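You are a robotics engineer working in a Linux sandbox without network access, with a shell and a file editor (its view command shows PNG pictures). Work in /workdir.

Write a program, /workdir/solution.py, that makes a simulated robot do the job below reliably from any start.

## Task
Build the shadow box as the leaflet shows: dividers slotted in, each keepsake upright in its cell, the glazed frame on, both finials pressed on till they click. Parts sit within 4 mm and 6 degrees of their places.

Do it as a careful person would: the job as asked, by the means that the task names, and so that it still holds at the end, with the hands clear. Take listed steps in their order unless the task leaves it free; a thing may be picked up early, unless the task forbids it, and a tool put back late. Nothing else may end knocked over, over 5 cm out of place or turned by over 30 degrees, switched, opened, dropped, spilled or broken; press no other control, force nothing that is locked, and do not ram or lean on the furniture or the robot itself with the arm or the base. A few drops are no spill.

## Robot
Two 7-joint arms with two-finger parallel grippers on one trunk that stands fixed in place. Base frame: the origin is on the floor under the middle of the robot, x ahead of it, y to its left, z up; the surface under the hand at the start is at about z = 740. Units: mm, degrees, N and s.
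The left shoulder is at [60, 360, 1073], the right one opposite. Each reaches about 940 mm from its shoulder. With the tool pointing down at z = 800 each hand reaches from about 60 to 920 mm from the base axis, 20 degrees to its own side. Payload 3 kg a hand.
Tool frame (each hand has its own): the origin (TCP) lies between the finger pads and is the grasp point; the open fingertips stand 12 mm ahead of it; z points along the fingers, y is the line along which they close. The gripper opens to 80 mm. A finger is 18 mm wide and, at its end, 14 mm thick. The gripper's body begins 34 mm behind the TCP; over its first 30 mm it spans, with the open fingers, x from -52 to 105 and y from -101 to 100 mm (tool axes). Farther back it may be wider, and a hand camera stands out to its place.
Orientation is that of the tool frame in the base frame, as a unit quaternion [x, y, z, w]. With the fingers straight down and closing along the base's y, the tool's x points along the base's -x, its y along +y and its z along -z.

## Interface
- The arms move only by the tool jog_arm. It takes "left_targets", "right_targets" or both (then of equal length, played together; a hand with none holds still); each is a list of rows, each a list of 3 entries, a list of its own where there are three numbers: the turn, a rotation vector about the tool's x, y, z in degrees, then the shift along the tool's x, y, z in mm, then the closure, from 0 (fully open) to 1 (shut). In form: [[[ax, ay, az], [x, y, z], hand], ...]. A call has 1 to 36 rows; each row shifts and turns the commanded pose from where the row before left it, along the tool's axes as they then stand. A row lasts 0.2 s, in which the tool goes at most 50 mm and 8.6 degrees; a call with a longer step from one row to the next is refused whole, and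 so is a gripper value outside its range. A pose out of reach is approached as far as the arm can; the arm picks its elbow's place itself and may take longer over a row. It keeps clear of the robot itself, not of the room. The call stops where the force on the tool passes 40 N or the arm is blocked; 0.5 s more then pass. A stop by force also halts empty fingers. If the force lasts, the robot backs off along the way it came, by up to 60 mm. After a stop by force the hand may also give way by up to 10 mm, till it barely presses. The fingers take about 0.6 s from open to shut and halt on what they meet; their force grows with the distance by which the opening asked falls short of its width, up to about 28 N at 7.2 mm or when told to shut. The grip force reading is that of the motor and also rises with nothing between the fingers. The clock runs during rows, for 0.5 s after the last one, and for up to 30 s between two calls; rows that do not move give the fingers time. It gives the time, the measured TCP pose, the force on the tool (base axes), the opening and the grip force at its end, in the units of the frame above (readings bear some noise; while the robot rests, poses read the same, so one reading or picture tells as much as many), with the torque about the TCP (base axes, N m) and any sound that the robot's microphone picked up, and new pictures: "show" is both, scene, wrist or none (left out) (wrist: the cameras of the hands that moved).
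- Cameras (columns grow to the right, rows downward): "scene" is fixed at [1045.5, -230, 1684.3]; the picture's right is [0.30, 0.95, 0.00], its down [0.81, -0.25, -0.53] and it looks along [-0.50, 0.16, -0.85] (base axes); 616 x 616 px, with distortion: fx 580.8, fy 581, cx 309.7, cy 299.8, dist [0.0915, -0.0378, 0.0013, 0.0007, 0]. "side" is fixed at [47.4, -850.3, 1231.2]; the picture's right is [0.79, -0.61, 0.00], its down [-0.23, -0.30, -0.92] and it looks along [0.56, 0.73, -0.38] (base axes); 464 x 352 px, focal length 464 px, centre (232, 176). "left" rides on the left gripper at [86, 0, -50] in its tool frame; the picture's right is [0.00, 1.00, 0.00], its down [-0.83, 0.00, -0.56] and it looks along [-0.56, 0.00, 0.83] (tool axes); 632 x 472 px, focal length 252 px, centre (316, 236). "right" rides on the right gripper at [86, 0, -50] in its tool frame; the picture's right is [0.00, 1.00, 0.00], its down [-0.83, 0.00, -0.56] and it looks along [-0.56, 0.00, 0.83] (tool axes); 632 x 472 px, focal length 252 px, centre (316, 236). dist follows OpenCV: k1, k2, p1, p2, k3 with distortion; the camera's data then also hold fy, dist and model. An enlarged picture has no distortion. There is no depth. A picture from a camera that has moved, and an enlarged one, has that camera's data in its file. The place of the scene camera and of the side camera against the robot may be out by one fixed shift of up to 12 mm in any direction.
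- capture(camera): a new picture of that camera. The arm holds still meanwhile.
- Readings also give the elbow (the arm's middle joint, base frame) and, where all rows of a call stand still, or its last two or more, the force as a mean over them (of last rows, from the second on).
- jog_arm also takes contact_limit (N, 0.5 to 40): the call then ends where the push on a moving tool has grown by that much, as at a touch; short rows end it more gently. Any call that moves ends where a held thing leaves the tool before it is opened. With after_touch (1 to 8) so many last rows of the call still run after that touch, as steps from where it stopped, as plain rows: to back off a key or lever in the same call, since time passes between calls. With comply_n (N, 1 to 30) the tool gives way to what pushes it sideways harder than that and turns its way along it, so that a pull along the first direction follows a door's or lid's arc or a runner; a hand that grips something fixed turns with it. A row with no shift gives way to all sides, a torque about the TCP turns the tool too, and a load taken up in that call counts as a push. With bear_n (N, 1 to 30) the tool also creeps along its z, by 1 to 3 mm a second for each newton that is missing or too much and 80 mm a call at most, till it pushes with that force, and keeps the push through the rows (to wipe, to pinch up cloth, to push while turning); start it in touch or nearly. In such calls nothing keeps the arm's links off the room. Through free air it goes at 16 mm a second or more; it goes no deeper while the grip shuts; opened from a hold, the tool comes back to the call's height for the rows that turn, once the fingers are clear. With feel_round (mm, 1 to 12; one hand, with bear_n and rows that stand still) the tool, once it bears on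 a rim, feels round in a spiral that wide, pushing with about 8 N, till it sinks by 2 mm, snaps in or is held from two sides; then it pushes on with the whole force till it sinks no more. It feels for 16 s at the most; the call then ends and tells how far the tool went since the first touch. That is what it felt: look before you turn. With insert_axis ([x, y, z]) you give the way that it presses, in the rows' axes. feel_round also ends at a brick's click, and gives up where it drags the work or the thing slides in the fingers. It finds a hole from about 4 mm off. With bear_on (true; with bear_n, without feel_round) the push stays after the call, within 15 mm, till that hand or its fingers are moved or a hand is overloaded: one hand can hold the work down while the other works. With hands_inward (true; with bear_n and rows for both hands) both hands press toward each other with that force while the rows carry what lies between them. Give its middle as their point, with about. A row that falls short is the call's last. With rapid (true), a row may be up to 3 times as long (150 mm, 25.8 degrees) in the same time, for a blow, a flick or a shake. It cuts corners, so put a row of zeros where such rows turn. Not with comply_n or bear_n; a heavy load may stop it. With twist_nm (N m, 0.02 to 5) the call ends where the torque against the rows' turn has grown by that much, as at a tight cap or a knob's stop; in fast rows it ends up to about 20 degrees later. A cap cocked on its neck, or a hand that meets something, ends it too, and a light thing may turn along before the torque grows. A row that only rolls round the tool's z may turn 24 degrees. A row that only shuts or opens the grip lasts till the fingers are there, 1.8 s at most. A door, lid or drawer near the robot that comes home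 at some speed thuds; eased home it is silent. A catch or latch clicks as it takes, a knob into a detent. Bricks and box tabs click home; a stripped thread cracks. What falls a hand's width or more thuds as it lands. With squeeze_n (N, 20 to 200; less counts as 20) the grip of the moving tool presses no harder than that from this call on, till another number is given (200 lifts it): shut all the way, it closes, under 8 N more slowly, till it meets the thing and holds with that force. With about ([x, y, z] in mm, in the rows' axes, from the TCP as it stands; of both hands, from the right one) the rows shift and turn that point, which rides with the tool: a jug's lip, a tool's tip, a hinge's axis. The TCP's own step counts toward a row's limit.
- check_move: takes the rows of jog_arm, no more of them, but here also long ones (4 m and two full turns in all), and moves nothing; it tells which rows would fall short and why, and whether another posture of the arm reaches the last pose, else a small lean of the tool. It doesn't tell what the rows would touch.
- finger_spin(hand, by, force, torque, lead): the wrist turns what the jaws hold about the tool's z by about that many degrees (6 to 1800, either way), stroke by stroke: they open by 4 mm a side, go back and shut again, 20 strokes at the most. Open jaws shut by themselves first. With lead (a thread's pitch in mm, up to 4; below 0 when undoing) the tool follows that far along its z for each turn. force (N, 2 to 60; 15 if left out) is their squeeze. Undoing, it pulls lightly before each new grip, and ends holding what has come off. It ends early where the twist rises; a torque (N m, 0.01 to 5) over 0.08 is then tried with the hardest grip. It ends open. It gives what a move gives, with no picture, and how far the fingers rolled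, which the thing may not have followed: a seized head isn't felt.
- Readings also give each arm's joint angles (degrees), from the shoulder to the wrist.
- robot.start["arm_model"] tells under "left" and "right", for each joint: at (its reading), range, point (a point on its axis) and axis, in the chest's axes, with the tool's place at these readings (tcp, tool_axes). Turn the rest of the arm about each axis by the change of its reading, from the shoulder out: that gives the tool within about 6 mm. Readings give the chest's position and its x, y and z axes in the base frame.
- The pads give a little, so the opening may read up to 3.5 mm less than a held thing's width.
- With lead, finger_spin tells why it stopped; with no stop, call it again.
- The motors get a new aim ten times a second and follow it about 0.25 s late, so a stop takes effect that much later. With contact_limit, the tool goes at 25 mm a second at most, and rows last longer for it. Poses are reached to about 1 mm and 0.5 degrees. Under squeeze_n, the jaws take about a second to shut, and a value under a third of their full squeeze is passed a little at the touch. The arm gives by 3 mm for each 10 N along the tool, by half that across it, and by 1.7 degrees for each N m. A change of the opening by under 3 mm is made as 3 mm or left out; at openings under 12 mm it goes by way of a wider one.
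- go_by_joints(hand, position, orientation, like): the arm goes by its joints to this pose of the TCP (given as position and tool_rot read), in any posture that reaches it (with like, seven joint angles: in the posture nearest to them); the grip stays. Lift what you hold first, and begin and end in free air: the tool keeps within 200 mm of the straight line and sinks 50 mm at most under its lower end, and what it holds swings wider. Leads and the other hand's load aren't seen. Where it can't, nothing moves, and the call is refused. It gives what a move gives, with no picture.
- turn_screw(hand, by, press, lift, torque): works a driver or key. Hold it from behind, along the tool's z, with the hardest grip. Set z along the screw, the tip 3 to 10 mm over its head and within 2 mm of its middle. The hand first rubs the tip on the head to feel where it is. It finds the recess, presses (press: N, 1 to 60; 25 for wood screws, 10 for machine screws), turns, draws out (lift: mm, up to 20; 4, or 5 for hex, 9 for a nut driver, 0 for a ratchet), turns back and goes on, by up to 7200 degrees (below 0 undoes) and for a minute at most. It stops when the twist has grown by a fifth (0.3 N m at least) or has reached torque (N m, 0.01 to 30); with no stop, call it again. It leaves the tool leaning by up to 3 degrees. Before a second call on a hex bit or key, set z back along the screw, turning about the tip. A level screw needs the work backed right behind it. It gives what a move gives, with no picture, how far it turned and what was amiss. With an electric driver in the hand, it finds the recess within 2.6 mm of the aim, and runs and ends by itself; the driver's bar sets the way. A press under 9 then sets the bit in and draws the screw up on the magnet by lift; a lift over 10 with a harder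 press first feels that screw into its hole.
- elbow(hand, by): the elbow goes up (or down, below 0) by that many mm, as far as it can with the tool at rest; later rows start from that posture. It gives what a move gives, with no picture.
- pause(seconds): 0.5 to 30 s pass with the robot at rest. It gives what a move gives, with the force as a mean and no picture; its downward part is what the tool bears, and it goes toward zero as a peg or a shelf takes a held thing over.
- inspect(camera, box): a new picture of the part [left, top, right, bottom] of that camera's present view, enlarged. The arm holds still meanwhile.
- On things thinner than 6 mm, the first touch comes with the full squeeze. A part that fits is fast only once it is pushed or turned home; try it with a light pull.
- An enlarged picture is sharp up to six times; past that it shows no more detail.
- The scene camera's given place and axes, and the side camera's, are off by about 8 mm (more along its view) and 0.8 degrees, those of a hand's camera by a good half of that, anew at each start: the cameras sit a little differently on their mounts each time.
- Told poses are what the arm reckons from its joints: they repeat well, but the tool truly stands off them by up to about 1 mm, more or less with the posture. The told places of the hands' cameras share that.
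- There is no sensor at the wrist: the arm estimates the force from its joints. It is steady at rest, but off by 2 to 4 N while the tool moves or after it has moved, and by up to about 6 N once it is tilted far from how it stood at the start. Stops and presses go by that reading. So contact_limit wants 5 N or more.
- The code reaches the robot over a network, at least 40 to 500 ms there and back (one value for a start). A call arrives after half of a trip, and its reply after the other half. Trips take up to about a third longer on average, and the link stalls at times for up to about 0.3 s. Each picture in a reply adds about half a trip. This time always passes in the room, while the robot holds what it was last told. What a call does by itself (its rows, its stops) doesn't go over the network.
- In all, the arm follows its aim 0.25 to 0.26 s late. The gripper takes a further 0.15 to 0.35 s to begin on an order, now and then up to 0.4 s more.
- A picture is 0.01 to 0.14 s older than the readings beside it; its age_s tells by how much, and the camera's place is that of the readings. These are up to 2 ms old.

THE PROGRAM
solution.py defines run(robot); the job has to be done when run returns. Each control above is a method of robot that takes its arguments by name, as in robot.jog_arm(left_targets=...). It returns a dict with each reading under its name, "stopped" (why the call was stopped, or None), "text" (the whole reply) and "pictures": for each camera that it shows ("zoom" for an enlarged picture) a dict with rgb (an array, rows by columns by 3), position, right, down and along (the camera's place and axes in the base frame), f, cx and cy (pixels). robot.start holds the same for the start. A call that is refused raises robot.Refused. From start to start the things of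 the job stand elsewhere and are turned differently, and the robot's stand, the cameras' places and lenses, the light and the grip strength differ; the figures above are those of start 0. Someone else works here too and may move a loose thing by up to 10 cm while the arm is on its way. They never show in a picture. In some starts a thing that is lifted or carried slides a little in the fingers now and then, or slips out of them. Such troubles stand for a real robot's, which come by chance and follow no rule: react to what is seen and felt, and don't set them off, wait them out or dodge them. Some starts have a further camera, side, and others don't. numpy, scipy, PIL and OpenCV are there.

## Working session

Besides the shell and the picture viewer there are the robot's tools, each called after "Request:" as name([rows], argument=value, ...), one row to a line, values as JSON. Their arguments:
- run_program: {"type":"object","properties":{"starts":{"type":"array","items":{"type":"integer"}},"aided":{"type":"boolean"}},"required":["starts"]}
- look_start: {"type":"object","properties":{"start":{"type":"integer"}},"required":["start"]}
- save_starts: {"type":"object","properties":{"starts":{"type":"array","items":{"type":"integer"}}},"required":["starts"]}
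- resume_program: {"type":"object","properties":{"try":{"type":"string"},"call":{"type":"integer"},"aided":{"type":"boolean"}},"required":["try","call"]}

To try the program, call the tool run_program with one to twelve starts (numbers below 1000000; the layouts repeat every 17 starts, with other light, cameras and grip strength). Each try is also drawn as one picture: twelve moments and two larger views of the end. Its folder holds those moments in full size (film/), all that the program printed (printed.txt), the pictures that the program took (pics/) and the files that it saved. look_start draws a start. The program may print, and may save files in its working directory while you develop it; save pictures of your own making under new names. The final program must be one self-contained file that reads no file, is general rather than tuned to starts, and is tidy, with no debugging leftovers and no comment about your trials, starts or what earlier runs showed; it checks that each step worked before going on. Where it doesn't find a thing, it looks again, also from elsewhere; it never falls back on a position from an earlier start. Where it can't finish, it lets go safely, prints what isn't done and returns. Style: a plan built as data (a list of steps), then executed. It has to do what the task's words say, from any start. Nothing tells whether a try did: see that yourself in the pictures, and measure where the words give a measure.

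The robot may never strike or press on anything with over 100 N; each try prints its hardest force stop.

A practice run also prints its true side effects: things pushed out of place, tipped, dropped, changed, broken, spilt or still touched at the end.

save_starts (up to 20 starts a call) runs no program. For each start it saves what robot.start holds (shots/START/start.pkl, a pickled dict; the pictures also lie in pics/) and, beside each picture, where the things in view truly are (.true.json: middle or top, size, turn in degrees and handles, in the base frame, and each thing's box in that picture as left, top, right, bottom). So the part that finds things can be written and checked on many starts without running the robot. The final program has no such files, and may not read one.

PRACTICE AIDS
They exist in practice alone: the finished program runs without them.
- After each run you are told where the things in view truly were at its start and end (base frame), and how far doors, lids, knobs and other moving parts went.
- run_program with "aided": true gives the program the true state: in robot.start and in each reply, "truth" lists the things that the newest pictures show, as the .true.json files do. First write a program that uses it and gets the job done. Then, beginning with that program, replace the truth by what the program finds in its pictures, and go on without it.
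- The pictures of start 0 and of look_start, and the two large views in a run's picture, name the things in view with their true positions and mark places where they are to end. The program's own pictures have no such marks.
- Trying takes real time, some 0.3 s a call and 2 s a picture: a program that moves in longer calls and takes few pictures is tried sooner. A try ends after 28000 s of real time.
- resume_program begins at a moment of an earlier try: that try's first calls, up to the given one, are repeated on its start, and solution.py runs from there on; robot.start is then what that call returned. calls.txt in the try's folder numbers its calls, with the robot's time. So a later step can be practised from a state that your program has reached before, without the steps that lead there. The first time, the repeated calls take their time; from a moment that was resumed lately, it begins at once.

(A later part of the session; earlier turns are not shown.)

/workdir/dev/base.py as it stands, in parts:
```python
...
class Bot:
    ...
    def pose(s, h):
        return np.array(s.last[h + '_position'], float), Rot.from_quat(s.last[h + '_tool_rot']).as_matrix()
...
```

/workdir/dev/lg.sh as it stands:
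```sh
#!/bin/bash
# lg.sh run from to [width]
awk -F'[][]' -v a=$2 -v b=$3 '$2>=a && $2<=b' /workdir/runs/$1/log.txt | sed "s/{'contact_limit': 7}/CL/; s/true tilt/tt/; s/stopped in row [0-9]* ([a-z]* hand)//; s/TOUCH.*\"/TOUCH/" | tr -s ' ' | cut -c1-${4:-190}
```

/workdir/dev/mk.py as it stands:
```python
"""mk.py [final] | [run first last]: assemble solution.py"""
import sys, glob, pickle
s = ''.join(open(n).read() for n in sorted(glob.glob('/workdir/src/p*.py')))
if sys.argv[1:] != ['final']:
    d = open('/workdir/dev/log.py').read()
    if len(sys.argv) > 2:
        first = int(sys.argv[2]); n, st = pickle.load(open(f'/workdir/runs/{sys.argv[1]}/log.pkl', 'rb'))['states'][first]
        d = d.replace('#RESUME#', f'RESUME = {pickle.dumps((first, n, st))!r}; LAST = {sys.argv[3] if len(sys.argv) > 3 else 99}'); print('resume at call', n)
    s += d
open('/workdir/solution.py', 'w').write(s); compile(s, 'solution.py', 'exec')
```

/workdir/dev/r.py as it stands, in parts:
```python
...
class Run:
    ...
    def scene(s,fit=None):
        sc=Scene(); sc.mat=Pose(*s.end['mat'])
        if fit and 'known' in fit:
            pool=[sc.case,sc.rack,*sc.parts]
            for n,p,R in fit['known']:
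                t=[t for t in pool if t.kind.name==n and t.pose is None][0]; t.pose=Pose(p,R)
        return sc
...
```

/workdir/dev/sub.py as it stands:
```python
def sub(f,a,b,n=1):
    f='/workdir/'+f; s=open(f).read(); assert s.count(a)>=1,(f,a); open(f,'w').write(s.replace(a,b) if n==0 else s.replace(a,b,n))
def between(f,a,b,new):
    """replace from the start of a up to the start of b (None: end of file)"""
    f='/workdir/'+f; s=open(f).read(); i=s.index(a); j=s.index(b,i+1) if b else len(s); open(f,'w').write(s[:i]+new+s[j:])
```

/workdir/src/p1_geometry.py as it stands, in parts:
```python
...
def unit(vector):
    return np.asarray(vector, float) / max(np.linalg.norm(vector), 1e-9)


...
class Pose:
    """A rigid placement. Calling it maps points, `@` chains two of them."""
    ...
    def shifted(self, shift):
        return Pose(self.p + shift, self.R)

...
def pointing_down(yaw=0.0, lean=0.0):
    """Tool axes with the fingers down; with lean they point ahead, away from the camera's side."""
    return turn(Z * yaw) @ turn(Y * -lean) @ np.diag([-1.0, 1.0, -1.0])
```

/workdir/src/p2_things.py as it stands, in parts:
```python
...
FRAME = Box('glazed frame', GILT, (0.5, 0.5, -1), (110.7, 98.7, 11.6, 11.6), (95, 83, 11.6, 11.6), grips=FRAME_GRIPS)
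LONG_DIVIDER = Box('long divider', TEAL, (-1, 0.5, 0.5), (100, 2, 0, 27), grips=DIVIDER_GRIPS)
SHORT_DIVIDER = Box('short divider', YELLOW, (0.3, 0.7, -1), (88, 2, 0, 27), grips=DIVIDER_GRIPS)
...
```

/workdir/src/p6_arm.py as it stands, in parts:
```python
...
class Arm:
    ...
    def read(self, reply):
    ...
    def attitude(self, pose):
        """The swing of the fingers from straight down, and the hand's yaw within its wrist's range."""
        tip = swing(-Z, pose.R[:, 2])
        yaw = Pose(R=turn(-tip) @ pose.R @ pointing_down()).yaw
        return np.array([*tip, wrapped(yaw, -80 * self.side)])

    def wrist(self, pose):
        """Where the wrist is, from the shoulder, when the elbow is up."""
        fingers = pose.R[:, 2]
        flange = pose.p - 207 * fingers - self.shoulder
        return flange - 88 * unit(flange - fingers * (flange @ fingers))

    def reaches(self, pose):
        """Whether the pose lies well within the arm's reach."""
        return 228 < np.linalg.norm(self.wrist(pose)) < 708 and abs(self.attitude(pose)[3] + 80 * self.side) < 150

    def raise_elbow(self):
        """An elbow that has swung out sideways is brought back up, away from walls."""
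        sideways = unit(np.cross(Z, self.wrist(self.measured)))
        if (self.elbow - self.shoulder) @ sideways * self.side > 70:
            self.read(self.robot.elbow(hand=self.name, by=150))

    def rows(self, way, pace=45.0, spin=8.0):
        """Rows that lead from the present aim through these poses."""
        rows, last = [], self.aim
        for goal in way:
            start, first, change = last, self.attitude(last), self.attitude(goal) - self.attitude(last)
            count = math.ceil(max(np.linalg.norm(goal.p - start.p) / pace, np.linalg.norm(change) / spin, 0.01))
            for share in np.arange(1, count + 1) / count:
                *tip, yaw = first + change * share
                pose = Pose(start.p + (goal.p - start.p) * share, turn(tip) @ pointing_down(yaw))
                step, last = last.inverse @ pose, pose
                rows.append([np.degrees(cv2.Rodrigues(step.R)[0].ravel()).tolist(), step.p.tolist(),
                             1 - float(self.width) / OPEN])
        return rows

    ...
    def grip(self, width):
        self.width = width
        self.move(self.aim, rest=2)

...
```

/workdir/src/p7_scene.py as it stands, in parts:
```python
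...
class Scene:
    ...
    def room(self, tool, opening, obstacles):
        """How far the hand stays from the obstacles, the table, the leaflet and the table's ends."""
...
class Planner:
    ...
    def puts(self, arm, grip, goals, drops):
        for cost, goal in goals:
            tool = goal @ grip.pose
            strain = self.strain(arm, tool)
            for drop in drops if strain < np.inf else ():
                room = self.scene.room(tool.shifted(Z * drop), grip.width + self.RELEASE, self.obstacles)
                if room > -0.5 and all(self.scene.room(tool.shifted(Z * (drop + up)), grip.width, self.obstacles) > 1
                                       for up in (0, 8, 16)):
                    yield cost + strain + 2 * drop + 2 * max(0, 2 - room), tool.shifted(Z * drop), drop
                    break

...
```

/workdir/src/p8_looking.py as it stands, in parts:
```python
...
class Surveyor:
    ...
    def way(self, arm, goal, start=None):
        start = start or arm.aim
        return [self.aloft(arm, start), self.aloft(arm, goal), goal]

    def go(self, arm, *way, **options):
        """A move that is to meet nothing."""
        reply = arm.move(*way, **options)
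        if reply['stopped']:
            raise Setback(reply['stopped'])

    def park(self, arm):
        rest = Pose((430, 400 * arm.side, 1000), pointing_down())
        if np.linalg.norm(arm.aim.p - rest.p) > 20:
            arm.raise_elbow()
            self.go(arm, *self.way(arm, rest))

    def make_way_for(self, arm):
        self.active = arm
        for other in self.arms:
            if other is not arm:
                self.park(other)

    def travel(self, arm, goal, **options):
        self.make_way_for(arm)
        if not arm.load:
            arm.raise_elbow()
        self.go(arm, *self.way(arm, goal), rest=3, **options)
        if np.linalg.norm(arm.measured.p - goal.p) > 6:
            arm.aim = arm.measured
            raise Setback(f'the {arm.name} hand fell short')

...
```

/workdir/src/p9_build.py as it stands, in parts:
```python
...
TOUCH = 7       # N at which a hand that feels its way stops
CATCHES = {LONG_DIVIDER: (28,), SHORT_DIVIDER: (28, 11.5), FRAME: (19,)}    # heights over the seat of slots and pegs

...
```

```bash
cd /workdir && python - <<'EOF'
exec(open('dev/sub.py').read())
sub('src/p9_build.py',"CATCHES = {LONG_DIVIDER: (28,), SHORT_DIVIDER: (28, 11.5), FRAME: (19,)}    # heights over the seat of slots and pegs","CATCHES = {LONG_DIVIDER: (28,), SHORT_DIVIDER: (28, 11.5)}      # heights over its seat at which it enters slots")
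between('src/p6_arm.py',"    def wrist(self","    def rows(",'''    def reaches(self, pose):
        """Whether the pose lies well within the arm's reach."""
        fingers = pose.R[:, 2]
        flange = pose.p - 207 * fingers - self.shoulder
        wrist = flange - 88 * unit(flange - fingers * (flange @ fingers))
        return 228 < np.linalg.norm(wrist) < 708 and abs(self.attitude(pose)[3] + 80 * self.side) < 150

    def raise_elbow(self):
        """An elbow that has swung out sideways is brought back up, away from walls."""
        if (self.elbow - self.shoulder)[1] * self.side > 45:
            self.read(self.robot.elbow(hand=self.name, by=150))

''')
between('src/p8_looking.py',"    def park(self","    def make_way_for",'''    def cross(self, arm, goal, **options):
        """Go to the goal over all that stands; a long way outward is broken to mind the elbow."""
        start, end, _ = self.way(arm, goal)
        outward = (end.p - start.p)[1] * arm.side
        if outward > 200 and end.p[1] * arm.side > 200:
            self.go(arm, start, end.shifted((start.p - end.p) * 90 / outward), **options)
        arm.raise_elbow()
        self.go(arm, *self.way(arm, goal), **options)

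    def park(self, arm):
        rest = Pose((430, 400 * arm.side, 1000), pointing_down())
        if np.linalg.norm(arm.aim.p - rest.p) > 20:
            self.cross(arm, rest)

''')
sub('src/p8_looking.py',"""        if not arm.load:
            arm.raise_elbow()
        self.go(arm, *self.way(arm, goal), rest=3, **options)
""","""        self.cross(arm, goal, rest=3, **options)
""")
sub('src/p7_scene.py',"room = self.scene.room(tool.shifted(Z * drop), grip.width + self.RELEASE, self.obstacles)\n                if room > -0.5 and","room = self.scene.room(tool.shifted(Z * (drop - 1)), grip.width + self.RELEASE, self.obstacles)\n                if room > -0.5 and")
EOF
python dev/mk.py; grep -h transfer runs/020_start1{28,29,31,32}/log.txt | awk '{print $7,$9}' | sort | uniq -c | sort -k2n | tr '\n' ';'
```

```text
     24 18.5 0;      4 28.5 0;      9 29 0;      4 29.6 0;      4 29.8 0;      4 30.6 0;      4 32.8 0;      4 41.8 0;      4 43.5 0;      4 46.2 0;      4 47.2 2;      4 49.8 24;
```

Request:
run_program(starts=[136,137,138,139,140,141,142,143,144,147,149,150], aided=true)

```text
start 136: the program ran to its end; ended at 1467 s after 908 calls; force stops 0; side effects: none; picture: runs/025_start136/film.png
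truly, at the start (base frame, mm): shadow box case middle [650.0, -50.0, 774.0], turned -90.0 degrees; long teal divider middle [644.0, 220.0, 766.0], turned -90.0 degrees; short yellow divider middle [712.0, 220.0, 766.0], turned -90.0 degrees; long teal divider middle [678.0, 220.0, 766.0], turned -90.0 degrees; short yellow divider middle [746.0, 220.0, 766.0], turned -90.0 degrees; red cotton reel middle [448.0, 124.0, 760.0], turned -81.0 degrees; white watch face middle [521.0, 180.0, 753.0], turned -175.0 degrees; tiny green ink bottle middle [471.0, 337.0, 760.0], turned -143.0 degrees; orange toadstool middle [552.0, 320.0, 761.0], turned 178.0 degrees; pink cast rose middle [492.0, -105.0, 757.0], turned 73.0 degrees; blue thimble middle [466.0, 247.0, 759.0], turned 77.0 degrees; gold cog middle [421.0, -127.0, 751.0], turned 123.0 degrees; purple china knob middle [441.0, -229.0, 759.0], turned 149.0 degrees; small brown nest middle [426.0, 45.0, 757.0], turned -133.0 degrees; glazed gold frame middle [601.0, -415.0, 754.0], turned 90.0 degrees; black finial middle [565.0, -189.0, 756.0], turned 158.0 degrees
truly, at the end (base frame, mm): shadow box case middle [649.0, -48.0, 774.0], turned -91.0 degrees; long teal divider middle [669.0, -48.0, 767.0], turned -91.0 degrees; short yellow divider middle [639.0, -82.0, 767.0], turned -1.0 degrees; long teal divider middle [610.0, -47.0, 767.0], turned -91.0 degrees; short yellow divider middle [640.0, -14.0, 767.0], turned -1.0 degrees; red cotton reel middle [698.0, 18.0, 766.0], turned -80.0 degrees; white watch face middle [698.0, -49.0, 759.0], turned -176.0 degrees; tiny green ink bottle middle [695.0, -115.0, 766.0], turned -146.0 degrees; orange toadstool middle [641.0, 19.0, 767.0], turned -147.0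 degrees; pink cast rose middle [640.0, -47.0, 763.0], turned 108.0 degrees; blue thimble middle [638.0, -113.0, 765.0], turned 112.0 degrees; gold cog middle [583.0, 18.0, 760.0], turned 121.0 degrees; purple china knob middle [582.0, -47.0, 765.0], turned -176.0 degrees; small brown nest middle [581.0, -112.0, 766.0], turned -138.0 degrees; glazed gold frame middle [639.0, -47.0, 788.0], turned 89.0 degrees; black finial middle [641.0, 55.0, 803.0], turned 69.0 degrees
1698s cpu 84s n 908 FINAL ; 224:short divider would not go down

start 137: the program ran to its end; ended at 1217 s after 809 calls; force stops 0; side effects: none; picture: runs/025_start137/film.png
truly, at the start (base frame, mm): shadow box case middle [599.0, 0.0, 774.0], turned -90.0 degrees; long teal divider middle [594.0, 270.0, 766.0], turned -90.0 degrees; short yellow divider middle [662.0, 270.0, 766.0], turned -90.0 degrees; long teal divider middle [628.0, 270.0, 766.0], turned -90.0 degrees; short yellow divider middle [696.0, 270.0, 766.0], turned -90.0 degrees; red cotton reel middle [440.0, -70.0, 760.0], turned -90.0 degrees; white watch face middle [478.0, 160.0, 753.0], turned -177.0 degrees; tiny green ink bottle middle [465.0, 394.0, 760.0], turned -85.0 degrees; orange toadstool middle [467.0, 349.0, 761.0], turned -180.0 degrees; pink cast rose middle [450.0, -300.0, 757.0], turned -153.0 degrees; blue thimble middle [389.0, 28.0, 759.0], turned -169.0 degrees; gold cog middle [378.0, -136.0, 752.0], turned -122.0 degrees; purple china knob middle [404.0, -210.0, 759.0], turned -6.0 degrees; small brown nest middle [402.0, 116.0, 760.0], turned 145.0 degrees; glazed gold frame middle [610.0, -275.0, 754.0], turned -90.0 degrees; black finial middle [453.0, 17.0, 756.0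], turned -131.0 degrees
truly, at the end (base frame, mm): shadow box case middle [595.0, -2.0, 774.0], turned -90.0 degrees; long teal divider middle [615.0, -2.0, 767.0], turned -90.0 degrees; short yellow divider middle [586.0, -36.0, 767.0], turned 0.0 degrees; long teal divider middle [557.0, -2.0, 767.0], turned -90.0 degrees; short yellow divider middle [586.0, 32.0, 767.0], turned 0.0 degrees; red cotton reel middle [644.0, 63.0, 766.0], turned -90.0 degrees; white watch face middle [644.0, -3.0, 759.0], turned -177.0 degrees; tiny green ink bottle middle [644.0, -69.0, 766.0], turned -48.0 degrees; orange toadstool middle [585.0, 63.0, 767.0], turned -144.0 degrees; pink cast rose middle [585.0, -4.0, 763.0], turned -115.0 degrees; blue thimble middle [585.0, -70.0, 765.0], turned -133.0 degrees; gold cog middle [527.0, 63.0, 760.0], turned -123.0 degrees; purple china knob middle [527.0, -2.0, 765.0], turned 29.0 degrees; small brown nest middle [527.0, -69.0, 766.0], turned 145.0 degrees; glazed gold frame middle [584.0, -2.0, 788.0], turned -90.0 degrees; black finial middle [585.0, -105.0, 803.0], turned -122.0 degrees
1452s cpu 87s n 809 FINAL

start 138: the program ran to its end; ended at 1243 s after 813 calls; force stops 0; side effects: none; picture: runs/025_start138/film.png
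truly, at the start (base frame, mm): shadow box case middle [599.0, 0.0, 774.0], turned -90.0 degrees; long teal divider middle [594.0, 270.0, 766.0], turned -90.0 degrees; short yellow divider middle [662.0, 270.0, 766.0], turned -90.0 degrees; long teal divider middle [628.0, 270.0, 766.0], turned -90.0 degrees; short yellow divider middle [696.0, 270.0, 766.0], turned -90.0 degrees; red cotton reel middle [404.0, -351.0, 760.0], turned -147.0 degrees; white watch face middle [506.0, 202.0, 753.0], turned 19.0 degrees; tiny green ink bottle middle [416.0, -81.0, 760.0], turned 164.0 degrees; orange toadstool middle [456.0, 298.0, 761.0], turned -46.0 degrees; pink cast rose middle [375.0, 9.0, 753.0], turned 77.0 degrees; blue thimble middle [372.0, 206.0, 751.0], turned -144.0 degrees; gold cog middle [440.0, 70.0, 754.0], turned -90.0 degrees; purple china knob middle [468.0, -182.0, 759.0], turned -120.0 degrees; small brown nest middle [373.0, 139.0, 756.0], turned -34.0 degrees; glazed gold frame middle [610.0, -275.0, 754.0], turned -90.0 degrees; black finial middle [437.0, -275.0, 756.0], turned 143.0 degrees
truly, at the end (base frame, mm): shadow box case middle [598.0, 1.0, 774.0], turned -89.0 degrees; long teal divider middle [559.0, 0.0, 767.0], turned -90.0 degrees; short yellow divider middle [589.0, -33.0, 767.0], turned 1.0 degrees; long teal divider middle [617.0, 1.0, 767.0], turned -90.0 degrees; short yellow divider middle [588.0, 34.0, 767.0], turned 1.0 degrees; red cotton reel middle [646.0, 68.0, 766.0], turned -145.0 degrees; white watch face middle [646.0, 1.0, 759.0], turned 20.0 degrees; tiny green ink bottle middle [647.0, -65.0, 766.0], turned 165.0 degrees; orange toadstool middle [588.0, 66.0, 767.0], turned -81.0 degrees; pink cast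 rose middle [588.0, 1.0, 763.0], turned 40.0 degrees; blue thimble middle [589.0, -66.0, 765.0], turned -179.0 degrees; gold cog middle [528.0, 64.0, 760.0], turned -89.0 degrees; purple china knob middle [531.0, -1.0, 765.0], turned -155.0 degrees; small brown nest middle [532.0, -67.0, 766.0], turned -33.0 degrees; glazed gold frame middle [589.0, 0.0, 788.0], turned -89.0 degrees; black finial middle [588.0, 104.0, 803.0], turned 144.0 degrees
1414s cpu 81s n 813 FINAL ; 209:fingers met something on their way to sh

start 139: the program ran to its end; ended at 1269 s after 769 calls; force stops 0; side effects: none; picture: runs/025_start139/film.png
truly, at the start (base frame, mm): shadow box case middle [639.0, -80.0, 774.0], turned 179.0 degrees; long teal divider middle [644.0, 220.0, 766.0], turned -90.0 degrees; short yellow divider middle [712.0, 220.0, 766.0], turned -90.0 degrees; long teal divider middle [678.0, 220.0, 766.0], turned -90.0 degrees; short yellow divider middle [746.0, 220.0, 766.0], turned -90.0 degrees; red cotton reel middle [438.0, -140.0, 760.0], turned -33.0 degrees; white watch face middle [504.0, 171.0, 753.0], turned 36.0 degrees; tiny green ink bottle middle [567.0, 186.0, 760.0], turned 102.0 degrees; orange toadstool middle [493.0, 250.0, 761.0], turned 81.0 degrees; pink cast rose middle [490.0, -190.0, 757.0], turned -90.0 degrees; blue thimble middle [516.0, 348.0, 759.0], turned 118.0 degrees; gold cog middle [508.0, -270.0, 754.0], turned 134.0 degrees; purple china knob middle [477.0, 9.0, 759.0], turned -134.0 degrees; small brown nest middle [442.0, 187.0, 760.0], turned -21.0 degrees; glazed gold frame middle [674.0, -404.0, 754.0], turned 174.0 degrees; black finial middle [452.0, -73.0, 756.0], turned 163.0 degrees
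truly, at the end (base frame, mm): shadow box case middle [636.0, -81.0, 774.0], turned -179.0 degrees; long teal divider middle [637.0, -101.0, 767.0], turned 1.0 degrees; short yellow divider middle [603.0, -72.0, 767.0], turned -89.0 degrees; long teal divider middle [636.0, -43.0, 767.0], turned 1.0 degrees; short yellow divider middle [670.0, -71.0, 767.0], turned -89.0 degrees; red cotton reel middle [703.0, -129.0, 766.0], turned -86.0 degrees; white watch face middle [637.0, -131.0, 759.0], turned 38.0 degrees; tiny green ink bottle middle [571.0, -131.0, 766.0], turned 104.0 degrees; orange toadstool middle [702.0, -71.0, 767.0], turned 27.0 degrees; pink cast rose middle [636.0, -72.0, 763.0], turned -36.0 degrees; blue thimble middle [570.0, -74.0, 765.0], turned 169.0 degrees; gold cog middle [702.0, -14.0, 760.0], turned 74.0 degrees; purple china knob middle [635.0, -14.0, 765.0], turned 173.0 degrees; small brown nest middle [569.0, -16.0, 766.0], turned -20.0 degrees; glazed gold frame middle [636.0, -72.0, 788.0], turned -179.0 degrees; black finial middle [533.0, -73.0, 803.0], turned 162.0 degrees
1536s cpu 77s n 769 FINAL

start 140: the program ran to its end; ended at 1280 s after 812 calls; force stops 0; side effects: none; picture: runs/025_start140/film.png
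truly, at the start (base frame, mm): shadow box case middle [500.0, -50.0, 774.0], turned -90.0 degrees; long teal divider middle [494.0, 220.0, 766.0], turned -90.0 degrees; short yellow divider middle [562.0, 220.0, 766.0], turned -90.0 degrees; long teal divider middle [528.0, 220.0, 766.0], turned -90.0 degrees; short yellow divider middle [596.0, 220.0, 766.0], turned -90.0 degrees; red cotton reel middle [314.0, 121.0, 760.0], turned 121.0 degrees; white watch face middle [385.0, 247.0, 753.0], turned -166.0 degrees; tiny green ink bottle middle [319.0, 229.0, 760.0], turned 132.0 degrees; orange toadstool middle [368.0, 383.0, 757.0], turned 82.0 degrees; pink cast rose middle [264.0, -344.0, 749.0], turned 91.0 degrees; blue thimble middle [343.0, -57.0, 759.0], turned 101.0 degrees; gold cog middle [422.0, 149.0, 754.0], turned -81.0 degrees; purple china knob middle [322.0, -110.0, 759.0], turned -85.0 degrees; small brown nest middle [321.0, 311.0, 760.0], turned -105.0 degrees; glazed gold frame middle [510.0, -325.0, 754.0], turned -90.0 degrees; black finial middle [327.0, -193.0, 756.0], turned -31.0 degrees
truly, at the end (base frame, mm): shadow box case middle [501.0, -50.0, 774.0], turned -89.0 degrees; long teal divider middle [461.0, -51.0, 767.0], turned -89.0 degrees; short yellow divider middle [492.0, -83.0, 767.0], turned 1.0 degrees; long teal divider middle [519.0, -50.0, 767.0], turned -89.0 degrees; short yellow divider middle [490.0, -17.0, 768.0], turned 1.0 degrees; red cotton reel middle [548.0, 17.0, 766.0], turned 123.0 degrees; white watch face middle [550.0, -48.0, 759.0], turned -164.0 degrees; tiny green ink bottle middle [550.0, -115.0, 766.0], turned 133.0 degrees; orange toadstool middle [489.0, 17.0, 767.0], turned 118.0 degrees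; pink cast rose middle [490.0, -47.0, 763.0], turned 55.0 degrees; blue thimble middle [491.0, -116.0, 765.0], turned 68.0 degrees; gold cog middle [431.0, 15.0, 760.0], turned -79.0 degrees; purple china knob middle [433.0, -50.0, 765.0], turned -119.0 degrees; small brown nest middle [434.0, -116.0, 766.0], turned -104.0 degrees; glazed gold frame middle [491.0, -49.0, 788.0], turned -89.0 degrees; black finial middle [493.0, -153.0, 803.0], turned -31.0 degrees
1454s cpu 80s n 812 FINAL rose[-1.5  3.2  0.2]t0; 663:stopped in row 3 (right hand): held thin

start 141: the program ran to its end; ended at 4038 s after 2797 calls; force stops 0; side effects: none; picture: runs/025_start141/film.png
truly, at the start (base frame, mm): shadow box case middle [500.0, -50.0, 774.0], turned -90.0 degrees; long teal divider middle [494.0, 220.0, 766.0], turned -90.0 degrees; short yellow divider middle [562.0, 220.0, 766.0], turned -90.0 degrees; long teal divider middle [528.0, 220.0, 766.0], turned -90.0 degrees; short yellow divider middle [596.0, 220.0, 766.0], turned -90.0 degrees; red cotton reel middle [355.0, 113.0, 760.0], turned 80.0 degrees; white watch face middle [318.0, -64.0, 753.0], turned 73.0 degrees; tiny green ink bottle middle [288.0, 88.0, 760.0], turned -112.0 degrees; orange toadstool middle [454.0, 322.0, 761.0], turned 59.0 degrees; pink cast rose middle [278.0, -152.0, 754.0], turned 103.0 degrees; blue thimble middle [366.0, 316.0, 759.0], turned 175.0 degrees; gold cog middle [305.0, -309.0, 754.0], turned 174.0 degrees; purple china knob middle [315.0, 255.0, 759.0], turned 65.0 degrees; small brown nest middle [300.0, 175.0, 760.0], turned -56.0 degrees; glazed gold frame middle [510.0, -325.0, 754.0], turned -90.0 degrees; black finial middle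 [277.0, 30.0, 748.0], turned -25.0 degrees
truly, at the end (base frame, mm): shadow box case middle [500.0, -48.0, 774.0], turned -89.0 degrees; long teal divider middle [461.0, -49.0, 767.0], turned -89.0 degrees; short yellow divider middle [491.0, -82.0, 767.0], turned 1.0 degrees; long teal divider middle [519.0, -48.0, 767.0], turned -89.0 degrees; short yellow divider middle [489.0, -15.0, 767.0], turned 1.0 degrees; red cotton reel middle [546.0, 18.0, 766.0], turned 81.0 degrees; white watch face middle [547.0, -47.0, 759.0], turned 74.0 degrees; tiny green ink bottle middle [550.0, -113.0, 766.0], turned -109.0 degrees; orange toadstool middle [489.0, 18.0, 767.0], turned 25.0 degrees; pink cast rose middle [490.0, -48.0, 763.0], turned 70.0 degrees; blue thimble middle [491.0, -115.0, 765.0], turned 140.0 degrees; gold cog middle [431.0, 18.0, 760.0], turned 157.0 degrees; purple china knob middle [432.0, -50.0, 765.0], turned 66.0 degrees; small brown nest middle [433.0, -115.0, 766.0], turned -55.0 degrees; glazed gold frame middle [490.0, -48.0, 788.0], turned -89.0 degrees; black finial middle [277.0, 30.0, 748.0], turned -25.0 degrees
Stopped: stopped in row 9 (left hand): the arm was blocked (forearm on something outside); finial at (-103, 0) in the cas
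e "solution.py", line 1674, in run
    _run(rb)
    ~~~~^^^^
  File "solution.py", line 1571, in run
    builder.park(arm)
    ~~~~~~~~~~~~^^^^^
  File "solution.py", line 1048, in park
    self.cross(arm, rest)
    ~~~~~~~~~~^^^^^^^^^^^
  File "solution.py", line 1043, in cross
    self.go(arm, *self.way(arm, goal), **options)
    ~~~~~~~^^^^^^^^^^^^^^^^^^^^^^^^^^^^^^^^^^^^^^
  File "solution.py", line 1034, in go
    raise Setback(reply['stopped'])
<run_path>.Setback: stopped in row 6 (left hand): the arm was blocked (forearm on something outside); the commanded pose is now the measured one

3322s cpu 227s n 2797 22:right camera did not make out case; 107:stopped in row 3 (left hand): held thing; 955:finial was not found; 1137:finial was not found; 1269:aside finial; 1269:no hand can get at finial; 1455:finial was not found; 1637:finial was not found; 1804:left hand fell short; 1987:finial was not found; 2191:finial was not found; 2385:r

start 142: the program ran to its end; ended at 1408 s after 954 calls; force stops 0; side effects: none; picture: runs/025_start142/film.png
truly, at the start (base frame, mm): shadow box case middle [500.0, -50.0, 774.0], turned -90.0 degrees; long teal divider middle [494.0, 220.0, 766.0], turned -90.0 degrees; short yellow divider middle [562.0, 220.0, 766.0], turned -90.0 degrees; long teal divider middle [528.0, 220.0, 766.0], turned -90.0 degrees; short yellow divider middle [596.0, 220.0, 766.0], turned -90.0 degrees; red cotton reel middle [315.0, -377.0, 760.0], turned 155.0 degrees; white watch face middle [455.0, 380.0, 750.0], turned -46.0 degrees; tiny green ink bottle middle [254.0, 222.0, 752.0], turned -26.0 degrees; orange toadstool middle [348.0, 338.0, 761.0], turned 159.0 degrees; pink cast rose middle [277.0,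 -116.0, 753.0], turned 162.0 degrees; blue thimble middle [577.0, 89.0, 759.0], turned 42.0 degrees; gold cog middle [318.0, -38.0, 754.0], turned 88.0 degrees; purple china knob middle [310.0, 124.0, 759.0], turned -148.0 degrees; small brown nest middle [367.0, 222.0, 760.0], turned -79.0 degrees; glazed gold frame middle [510.0, -325.0, 754.0], turned -90.0 degrees; black finial middle [368.0, -141.0, 756.0], turned -93.0 degrees
truly, at the end (base frame, mm): shadow box case middle [497.0, -51.0, 774.0], turned -90.0 degrees; long teal divider middle [458.0, -51.0, 767.0], turned -90.0 degrees; short yellow divider middle [487.0, -84.0, 767.0], turned 0.0 degrees; long teal divider middle [516.0, -51.0, 767.0], turned -90.0 degrees; short yellow divider middle [487.0, -18.0, 767.0], turned 0.0 degrees; red cotton reel middle [315.0, -377.0, 760.0], turned 155.0 degrees; white watch face middle [455.0, 380.0, 750.0], turned -46.0 degrees; tiny green ink bottle middle [545.0, -118.0, 766.0], turned 16.0 degrees; orange toadstool middle [348.0, 338.0, 761.0], turned 159.0 degrees; pink cast rose middle [277.0, -116.0, 753.0], turned 162.0 degrees; blue thimble middle [577.0, 89.0, 759.0], turned 42.0 degrees; gold cog middle [318.0, -38.0, 754.0], turned 88.0 degrees; purple china knob middle [310.0, 124.0, 759.0], turned -148.0 degrees; small brown nest middle [367.0, 222.0, 760.0], turned -79.0 degrees; glazed gold frame middle [510.0, -325.0, 754.0], turned -90.0 degrees; black finial middle [368.0, -141.0, 756.0], turned -93.0 degrees
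Stopped: no hand can get at the watch face. Not done: watch face at (0, 58) in the c
1482s cpu 121s n 954 FINAL ; 233:aside ink bottle; 444:watch face was not found; 605:watch face was not found; 756:watch face was not found; 835:aside watch face; 835:no hand can get at watch face; 849:aside watch face; 849:no hand can get at watch face; 863:aside watch face; 863:no hand can get at watch face; 877:aside watch face; 877:no hand can g

start 143: the program ran to its end; ended at 890 s after 522 calls; force stops 0; side effects: none; picture: runs/025_start143/film.png
truly, at the start (base frame, mm): shadow box case middle [600.0, 0.0, 774.0], turned -90.0 degrees; long teal divider middle [594.0, 270.0, 766.0], turned -90.0 degrees; short yellow divider middle [662.0, 270.0, 766.0], turned -90.0 degrees; long teal divider middle [628.0, 270.0, 766.0], turned -90.0 degrees; short yellow divider middle [696.0, 270.0, 766.0], turned -90.0 degrees; red cotton reel middle [370.0, 57.0, 756.0], turned -87.0 degrees; white watch face middle [380.0, 293.0, 752.0], turned 73.0 degrees; tiny green ink bottle middle [418.0, 224.0, 760.0], turned -129.0 degrees; orange toadstool middle [433.0, 172.0, 761.0], turned 165.0 degrees; pink cast rose middle [386.0, -335.0, 757.0], turned 98.0 degrees; blue thimble middle [581.0, 446.0, 749.0], turned -1.0 degrees; gold cog middle [646.0, -167.0, 754.0], turned 123.0 degrees; purple china knob middle [510.0, -146.0, 759.0], turned -110.0 degrees; small brown nest middle [523.0, 155.0, 760.0], turned -89.0 degrees; glazed gold frame middle [649.0, -356.0, 754.0], turned -158.0 degrees; black finial middle [427.0, -181.0, 756.0], turned -141.0 degrees
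truly, at the end (base frame, mm): shadow box case middle [601.0, 3.0, 774.0], turned -90.0 degrees; long teal divider middle [562.0, 3.0, 767.0], turned -90.0 degrees; short yellow divider middle [591.0, -30.0, 767.0], turned 0.0 degrees; long teal divider middle [620.0, 3.0, 767.0], turned -90.0 degrees; short yellow divider middle [592.0, 35.0, 767.0], turned 0.0 degrees; red cotton reel middle [650.0, 70.0, 766.0], turned -78.0 degrees; white watch face middle [649.0, 4.0, 759.0], turned 109.0 degrees; tiny green ink bottle middle [649.0, -62.0, 766.0], turned -129.0 degrees; orange toadstool middle [433.0, 172.0, 761.0], turned 165.0 degrees; pink cast rose middle [386.0, -335.0, 757.0], turned 98.0 degrees; blue thimble middle [587.0, 449.0, 750.0], turned 2.0 degrees; gold cog middle [646.0, -167.0, 754.0], turned 123.0 degrees; purple china knob middle [510.0, -146.0, 759.0], turned -110.0 degrees; small brown nest middle [523.0, 155.0, 760.0], turned -89.0 degrees; glazed gold frame middle [649.0, -356.0, 754.0], turned -158.0 degrees; black finial middle [427.0, -181.0, 756.0], turned -141.0 degrees
Stopped: stopped in row 3 (left hand): the arm was blocked; the commanded pose is now the  thimble at (66, 0) in the case
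1019s cpu 70s n 522 FINAL ; 372:aside thimble; LEANT; 380:stopped in row 1 (left hand): arm was bl; 401:aside thimble; 409:stopped in row 1 (left hand): arm was bl; 431:aside thimble; 443:stopped in row 1 (left hand): arm was bl; 464:aside thimble; 476:stopped in row 1 (left hand): arm was bl; 500:aside thimble; 508:stopped in row 1 (left hand): ar

start 144: the program ran to its end; ended at 2434 s after 1457 calls; force stops 0; side effects: none; picture: runs/025_start144/film.png
truly, at the start (base frame, mm): shadow box case middle [650.0, -50.0, 774.0], turned -90.0 degrees; long teal divider middle [644.0, 220.0, 766.0], turned -90.0 degrees; short yellow divider middle [712.0, 220.0, 766.0], turned -90.0 degrees; long teal divider middle [678.0, 220.0, 766.0], turned -90.0 degrees; short yellow divider middle [746.0, 220.0, 766.0], turned -90.0 degrees; red cotton reel middle [426.0, 29.0, 758.0], turned -137.0 degrees; white watch face middle [541.0, 235.0, 753.0], turned 14.0 degrees; tiny green ink bottle middle [466.0, 187.0, 760.0], turned -132.0 degrees; orange toadstool middle [497.0, 108.0, 761.0], turned -108.0 degrees; pink cast rose middle [436.0, -288.0, 757.0], turned -119.0 degrees; blue thimble middle [457.0, 273.0, 759.0], turned -120.0 degrees; gold cog middle [419.0, -114.0, 750.0], turned 152.0 degrees; purple china knob middle [447.0, -52.0, 759.0], turned -89.0 degrees; small brown nest middle [493.0, 326.0, 760.0], turned 117.0 degrees; glazed gold frame middle [638.0, -349.0, 754.0], turned -4.0 degrees; black finial middle [425.0, -336.0, 748.0], turned 60.0 degrees
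truly, at the end (base frame, mm): shadow box case middle [654.0, -49.0, 774.0], turned -90.0 degrees; long teal divider middle [616.0, -49.0, 767.0], turned -90.0 degrees; short yellow divider middle [644.0, -82.0, 767.0], turned 0.0 degrees; long teal divider middle [673.0, -49.0, 767.0], turned -90.0 degrees; short yellow divider middle [644.0, -16.0, 767.0], turned 0.0 degrees; red cotton reel middle [702.0, 18.0, 766.0], turned -138.0 degrees; white watch face middle [701.0, -49.0, 759.0], turned 13.0 degrees; tiny green ink bottle middle [702.0, -114.0, 766.0], turned -133.0 degrees; orange toadstool middle [643.0, 17.0, 767.0], turned -144.0 degrees; pink cast rose middle [644.0, -48.0, 763.0], turned -154.0 degrees; blue thimble middle [644.0, -115.0, 765.0], turned -156.0 degrees; gold cog middle [586.0, 16.0, 760.0], turned 153.0 degrees; purple china knob middle [587.0, -49.0, 765.0], turned -125.0 degrees; small brown nest middle [587.0, -116.0, 766.0], turned 118.0 degrees; glazed gold frame middle [645.0, -50.0, 788.0], turned 90.0 degrees; black finial middle [644.0, -152.0, 803.0], turned 60.0 degrees
Stopped: the finial would not go down. Not done: finial at (-103, 0) in the cas
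3163s cpu 106s n 1457 FINAL ; 514:nest has been moved; 898:finial would not go down; 946:finial would not go down; 996:finial would not go down; 1047:finial would not go down; 1097:finial would not go down; 1145:finial would not go down; 1194:finial would not go down; 1242:finial would not go down; 1292:finial would not go down; 1342:finial would not

start 147: the program ran to its end; ended at 1480 s after 918 calls; force stops 0; side effects: none; picture: runs/025_start147/film.png
truly, at the start (base frame, mm): shadow box case middle [550.0, -50.0, 774.0], turned -90.0 degrees; long teal divider middle [544.0, 220.0, 766.0], turned -90.0 degrees; short yellow divider middle [612.0, 220.0, 766.0], turned -90.0 degrees; long teal divider middle [578.0, 220.0, 766.0], turned -90.0 degrees; short yellow divider middle [646.0, 220.0, 766.0], turned -90.0 degrees; red cotton reel middle [325.0, -267.0, 757.0], turned 97.0 degrees; white watch face middle [361.0, 153.0, 753.0], turned -153.0 degrees; tiny green ink bottle middle [391.0, -1.0, 760.0], turned -13.0 degrees; orange toadstool middle [521.0, 353.0, 761.0], turned -159.0 degrees; pink cast rose middle [343.0, -53.0, 757.0], turned -156.0 degrees; blue thimble middle [387.0, 284.0, 759.0], turned -58.0 degrees; gold cog middle [447.0, 169.0, 754.0], turned 52.0 degrees; purple china knob middle [337.0, 47.0, 759.0], turned 90.0 degrees; small brown nest middle [437.0, 336.0, 760.0], turned 109.0 degrees; glazed gold frame middle [560.0, -325.0, 754.0], turned -90.0 degrees; black finial middle [372.0, -147.0, 756.0], turned 91.0 degrees
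truly, at the end (base frame, mm): shadow box case middle [549.0, -47.0, 774.0], turned -90.0 degrees; long teal divider middle [569.0, -47.0, 767.0], turned -90.0 degrees; short yellow divider middle [540.0, -81.0, 767.0], turned 0.0 degrees; long teal divider middle [511.0, -47.0, 767.0], turned -90.0 degrees; short yellow divider middle [541.0, -14.0, 767.0], turned 0.0 degrees; red cotton reel middle [597.0, 19.0, 766.0], turned -105.0 degrees; white watch face middle [596.0, -47.0, 759.0], turned -154.0 degrees; tiny green ink bottle middle [597.0, -113.0, 766.0], turned -13.0 degrees; orange toadstool middle [539.0, 18.0, 767.0], turned -123.0 degrees; pink cast rose middle [539.0, -47.0, 763.0], turned 167.0 degrees; blue thimble middle [540.0, -113.0, 765.0], turned -22.0 degrees; gold cog middle [481.0, 18.0, 760.0], turned 52.0 degrees; purple china knob middle [481.0, -47.0, 765.0], turned 55.0 degrees; small brown nest middle [483.0, -114.0, 766.0], turned 109.0 degrees; glazed gold frame middle [539.0, -46.0, 788.0], turned -90.0 degrees; black finial middle [540.0, -150.0, 803.0], turned 102.0 degrees
1674s cpu 109s n 918 FINAL cotton[-0.5  0.  -0.5]t180; 321:aside cotton reel; 349:aside cotton reel; 733:finial has been moved

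start 149: the program ran to its end; ended at 3282 s after 2691 calls; force stops 0; side effects: none; picture: runs/025_start149/film.png
truly, at the start (base frame, mm): shadow box case middle [699.0, 0.0, 774.0], turned -90.0 degrees; long teal divider middle [694.0, 270.0, 766.0], turned -90.0 degrees; short yellow divider middle [762.0, 270.0, 766.0], turned -90.0 degrees; long teal divider middle [728.0, 270.0, 766.0], turned -90.0 degrees; short yellow divider middle [796.0, 270.0, 766.0], turned -90.0 degrees; red cotton reel middle [476.0, -135.0, 758.0], turned 108.0 degrees; white watch face middle [616.0, 162.0, 753.0], turned 162.0 degrees; tiny green ink bottle middle [577.0, 325.0, 760.0], turned -152.0 degrees; orange toadstool middle [638.0, 351.0, 761.0], turned 25.0 degrees; pink cast rose middle [476.0, -227.0, 753.0], turned 171.0 degrees; blue thimble middle [731.0, 412.0, 759.0], turned -4.0 degrees; gold cog middle [630.0, 244.0, 754.0], turned -176.0 degrees; purple china knob middle [640.0, -215.0, 759.0], turned -176.0 degrees; small brown nest middle [473.0, 111.0, 756.0], turned -85.0 degrees; glazed gold frame middle [717.0, -370.0, 754.0], turned 14.0 degrees; black finial middle [471.0, -46.0, 748.0], turned -2.0 degrees
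truly, at the end (base frame, mm): shadow box case middle [700.0, 4.0, 774.0], turned -92.0 degrees; long teal divider middle [661.0, 5.0, 767.0], turned -92.0 degrees; short yellow divider middle [690.0, -30.0, 767.0], turned -2.0 degrees; long teal divider middle [720.0, 3.0, 767.0], turned -92.0 degrees; short yellow divider middle [692.0, 37.0, 767.0], turned -2.0 degrees; red cotton reel middle [750.0, 68.0, 766.0], turned 106.0 degrees; white watch face middle [749.0, 2.0, 759.0], turned 160.0 degrees; tiny green ink bottle middle [747.0, -64.0, 766.0], turned -155.0 degrees; orange toadstool middle [693.0, 71.0, 767.0], turned 58.0 degrees; pink cast rose middle [690.0, 4.0, 763.0], turned 170.0 degrees; blue thimble middle [688.0, -63.0, 765.0], turned 30.0 degrees; gold cog middle [634.0, 72.0, 760.0], turned -178.0 degrees; purple china knob middle [632.0, 6.0, 765.0], turned -141.0 degrees; small brown nest middle [631.0, -60.0, 766.0], turned -87.0 degrees; glazed gold frame middle [692.0, 4.0, 788.0], turned 88.0 degrees; black finial middle [687.0, -99.0, 803.0], turned -4.0 degrees
Stopped: the finial was not found. Not done: finial at (-103, 0) in the cas
2925s cpu 216s n 2691 FINAL ; 679:finial has been moved; 914:finial was not found; 1095:finial was not found; 1278:finial was not found; 1393:left hand fell short; 1581:finial was not found; 1766:finial was not found; 1948:finial was not found; 2028:right hand fell short; 2197:finial was not found; 2365:finial was not found; 2515:left hand fell short

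start 150: the program ran to its end; ended at 1426 s after 782 calls; force stops 1, the hardest at 40 N; side effects: none; picture: runs/025_start150/film.png
truly, at the start (base frame, mm): shadow box case middle [499.0, 0.0, 774.0], turned -90.0 degrees; long teal divider middle [494.0, 270.0, 766.0], turned -90.0 degrees; short yellow divider middle [562.0, 270.0, 766.0], turned -90.0 degrees; long teal divider middle [528.0, 270.0, 766.0], turned -90.0 degrees; short yellow divider middle [596.0, 270.0, 766.0], turned -90.0 degrees; red cotton reel middle [275.0, 45.0, 757.0], turned -97.0 degrees; white watch face middle [297.0, 174.0, 753.0], turned -135.0 degrees; tiny green ink bottle middle [345.0, 394.0, 760.0], turned -46.0 degrees; orange toadstool middle [573.0, 144.0, 761.0], turned -66.0 degrees; pink cast rose middle [289.0, -57.0, 757.0], turned -141.0 degrees; blue thimble middle [365.0, 66.0, 759.0], turned 123.0 degrees; gold cog middle [350.0, 256.0, 754.0], turned -130.0 degrees; purple china knob middle [423.0, 236.0, 759.0], turned -9.0 degrees; small brown nest middle [361.0, 177.0, 760.0], turned 180.0 degrees; glazed gold frame middle [510.0, -275.0, 754.0], turned -90.0 degrees; black finial middle [373.0, -228.0, 756.0], turned 16.0 degrees
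truly, at the end (base frame, mm): shadow box case middle [497.0, 2.0, 774.0], turned -90.0 degrees; long teal divider middle [458.0, 1.0, 767.0], turned -90.0 degrees; short yellow divider middle [488.0, -32.0, 767.0], turned 0.0 degrees; long teal divider middle [516.0, 1.0, 767.0], turned -90.0 degrees; short yellow divider middle [487.0, 34.0, 767.0], turned 0.0 degrees; red cotton reel middle [548.0, 72.0, 766.0], turned -100.0 degrees; white watch face middle [547.0, 7.0, 759.0], turned -136.0 degrees; tiny green ink bottle middle [546.0, -60.0, 766.0], turned -47.0 degrees; orange toadstool middle [488.0, 68.0, 767.0], turned -66.0 degrees; pink cast rose middle [488.0, 2.0, 763.0], turned -105.0 degrees; blue thimble middle [488.0, -63.0, 765.0], turned 159.0 degrees; gold cog middle [429.0, 68.0, 760.0], turned -130.0 degrees; purple china knob middle [429.0, 2.0, 765.0], turned -46.0 degrees; small brown nest middle [429.0, -63.0, 766.0], turned 180.0 degrees; glazed gold frame middle [488.0, 2.0, 788.0], turned -90.0 degrees; black finial middle [488.0, -101.0, 803.0], turned 16.0 degrees
1588s cpu 82s n 782 FINAL ink bo[ 0.5  4.  -0.5]t0 watch [ 1.5  5.  -0.5]t0 cotton[ 2.5  4.  -0.5]t0
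```

```bash
cd /workdir; F='grep -v -E edges|align|elbow'; echo == 141; dev/lg.sh 025_start141 775 900 150 | $F | uniq | head -24; echo == 149; dev/lg.sh 025_start149 735 860 150 | $F | uniq | head -20; echo == 144;  dev/lg.sh 025_start144 835 900 150 | $F | uniq | head -24
```

```text
== 141
[775] jog right {'bear_n': 20} [491.7, -149.8, 823.4] F [-5.2, -1.4, 20.1] w 0.0 ['heard: snap']
[776] STEP 15 finial at (-103, 0) in the case
[783] round finial [779, 781, 783] shift [-3.5 1.4 0.3] tilt 4 like [2.2 2.3 2.4] ERR [0. 1.3 0.8] tt 0 yaw -25.0
[788] assign finial True [278.5 31.9 740. ] yaw 0.0 tilt 0.0
[795] round finial [791, 793, 795] shift [-0.9 -0.5 -0.9] tilt 11 like [2.4 2.3 2.6] ERR [ 0.6 1.4 -0.4] tt 0 yaw -25.0
[795] assign finial True [408.5 69.9 748. ] yaw 0.0 tilt 0.0
[802] round finial [798, 800, 802] shift [ -1.6 -16.4 3.8] tilt 119 like [-0.2 -0.1 0. ] ERR [129.9 23.5 12.3] tt 0 yaw -25.0
[830] assign finial True [280.5 29.9 740. ] yaw 0.0 tilt 0.0
[837] round finial [833, 835, 837] shift [-2.5 0.9 -0.6] tilt 9 like [2.3 2.3 2.4] ERR [ 1. 0.8 -0.1] tt 0 yaw -25.0
[837] assign finial True [ 404.5 -156.1 748. ] yaw 0.0 tilt 0.0
[847] round finial [843, 845, 847] shift [-3.1 8.2 -4.2] tilt 83 like [0.8 0.9 0.9] ERR [ 124.4 -177.9 4.3] tt 0 yaw -25.0
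[847] assign finial True [476.5 61.9 748. ] yaw 0.0 tilt 0.0
[854] round finial [850, 852, 854] shift [27.7 -6.4 28.8] tilt 115 like [ 0. -0. 0.] ERR [227.2 25.5 37.3] tt 0 yaw -25.0
[882] assign finial True [236.5 15.9 740. ] yaw 0.0 tilt 0.0
[889] round finial [885, 887, 889] shift [ 23.3 -66.7 -4.7] tilt 115 like [0. 0. 0.] ERR [-17.2 -80.8 -4.2] tt 0 yaw -25.0
[889] assign finial True [226.5 183.9 740. ] yaw 0.0 tilt 0.0
[896] round finial [892, 894, 896] shift [ 12.3 -14.3 -32.7] tilt 57 like [1.1 0.2 0.6] ERR [-38.2 139.6 -32.2] tt 0 yaw -25.0
[896] assign finial True [240.5 277.9 740. ] yaw 0.0 tilt 0.0
[899] check right hand would fall short: row 3, 4, 5 (row 3: the arm would meet the other arm; short by 81.0 mm and 9.0 degrees; another posture of th
== 149
[736] jog right {'contact_limit': 5} [689.3, -98.5, 825.1] F [0.0, 0.1, 1.7] w 0.0 [": TOUCH]
[737] jog right {'bear_n': 20} [690.2, -97.7, 823.6] F [-5.4, -1.8, 20.6] w 0.0 ['heard: snap']
[738] STEP 15 finial at (-103, 0) in the case
[745] round finial [741, 743, 745] shift [-0.9 -0.4 0.1] tilt 0 like [2.1 2.2 2.4] ERR [-208.3 -86.2 -54.4] tt 0 yaw -4.0
[750] assign finial True [ 479.6 -184.8 740. ] yaw 0.0 tilt 0.0
[757] round finial [753, 755, 757] shift [-0.5 -0.2 -0.8] tilt 6 like [2.4 2.4 2.5] ERR [-207.9 -86. -55.3] tt 0 yaw -4.0
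[757] assign finial True [ 387.6 -180.8 740. ] yaw 0.0 tilt 0.0
[764] round finial [760, 762, 764] shift [ 74.7 37.3 -40. ] tilt 115 like [0. 0. 0.] ERR [-224.7 -44.5 -94.5] tt 0 yaw -4.0
[792] assign finial True [ 479.6 -184.8 740. ] yaw 0.0 tilt 0.0
[801] round finial [797, 799, 801] shift [-0.7 -0.5 -0.4] tilt 5 like [2.2 2.4 2.4] ERR [-208.1 -86.3 -54.9] tt 0 yaw -4.0
[801] assign finial True [ 601.6 -100.8 748. ] yaw 0.0 tilt 0.0
[808] round finial [804, 806, 808] shift [-0.8 6.7 -4.1] tilt 76 like [0.8 1.5 1. ] ERR [-86.2 4.9 -50.6] tt 0 yaw -4.0
[808] assign finial True [ 777.6 -104.8 748. ] yaw 0.0 tilt 0.0
[815] round finial [811, 813, 815] shift [46.4 26.9 -1.8] tilt 7 like [ 0. 0.2 -0. ] ERR [137. 21.1 -48.3] tt 0 yaw -4.0
[842] assign finial True [435.6 -84.8 740. ] yaw 0.0 tilt 0.0
[849] round finial [845, 847, 849] shift [ 30. -48. 0.] tilt 115 like [0. 0. 0.] ERR [-221.4 -33.8 -54.5] tt 0 yaw -4.0
[849] assign finial True [701.6 121.2 748. ] yaw 0.0 tilt 0.0
[856] round finial [852, 854, 856] shift [ 8.1 -37.3 4.8] tilt 1 like [-0.1 0. 0. ] ERR [ 22.7 182.8 -41.7] tt 0 yaw -4.0
[856] assign finial True [673.6 121.2 748. ] yaw 0.0 tilt 0.0
== 144
[862] assign finial True [ 419.4 -228.4 740. ] yaw 0.0 tilt 0.0
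[871] round finial [867, 869, 871] shift [ 2.6 1.3 -0.2] tilt 13 like [2.5 2.4 2.2] ERR [-221. -71.1 -54.7] tt 0 yaw 61.0
[871] examined finial [ 422. -227.2 740.2] yaw 0.0 tilt 0.0 ERR [-221. -71.2 -54.3] tt 0 yaw 61.0
[871] misplacement [352.9 54.3]
[877] transfer right cost 1.6 open 29 drop 0 grip [ 0. 0. 15.5] pick [ 422. -227.2 755.7] [0. 0. 0. 0.] put [641.6 49. 810. ] [ 0. -0. 0. 1.2]
[884] jog right CL [421.7, -227.3, 755.3] F [-1.8, -0.6, 0.6] w 29.1 []
[886] picked w 13.9 short [-0.2 0. -0.4]
[892] jog right CL [641.0, 48.9, 815.9] F [-1.4, -1.3, 0.2] w 13.9 [": TOUCH]
[893] jog right {'contact_limit': 12} [640.7, 47.5, 815.4] F [-1.2, -0.4, 1.0] w 13.9 []
[894] jog right {'contact_limit': 12} [641.4, 48.9, 815.8] F [-2.5, -4.1, 9.8] w 13.9 []
[895] jog right CL [641.0, 49.2, 815.9] F [-1.6, -1.0, 2.5] w 13.9 [": TOUCH]
[896] jog right {'contact_limit': 12} [643.2, 48.5, 815.5] F [-6.1, -4.8, 7.0] w 13.9 []
[897] jog right {'contact_limit': 12} [641.7, 48.2, 815.2] F [-4.8, -3.1, 7.7] w 13.9 []
[898] jog right CL [641.5, 48.2, 815.3] F [-2.9, -1.5, 1.5] w 13.9 [": TOUCH]
[898] SETBACK the finial would not go down
```

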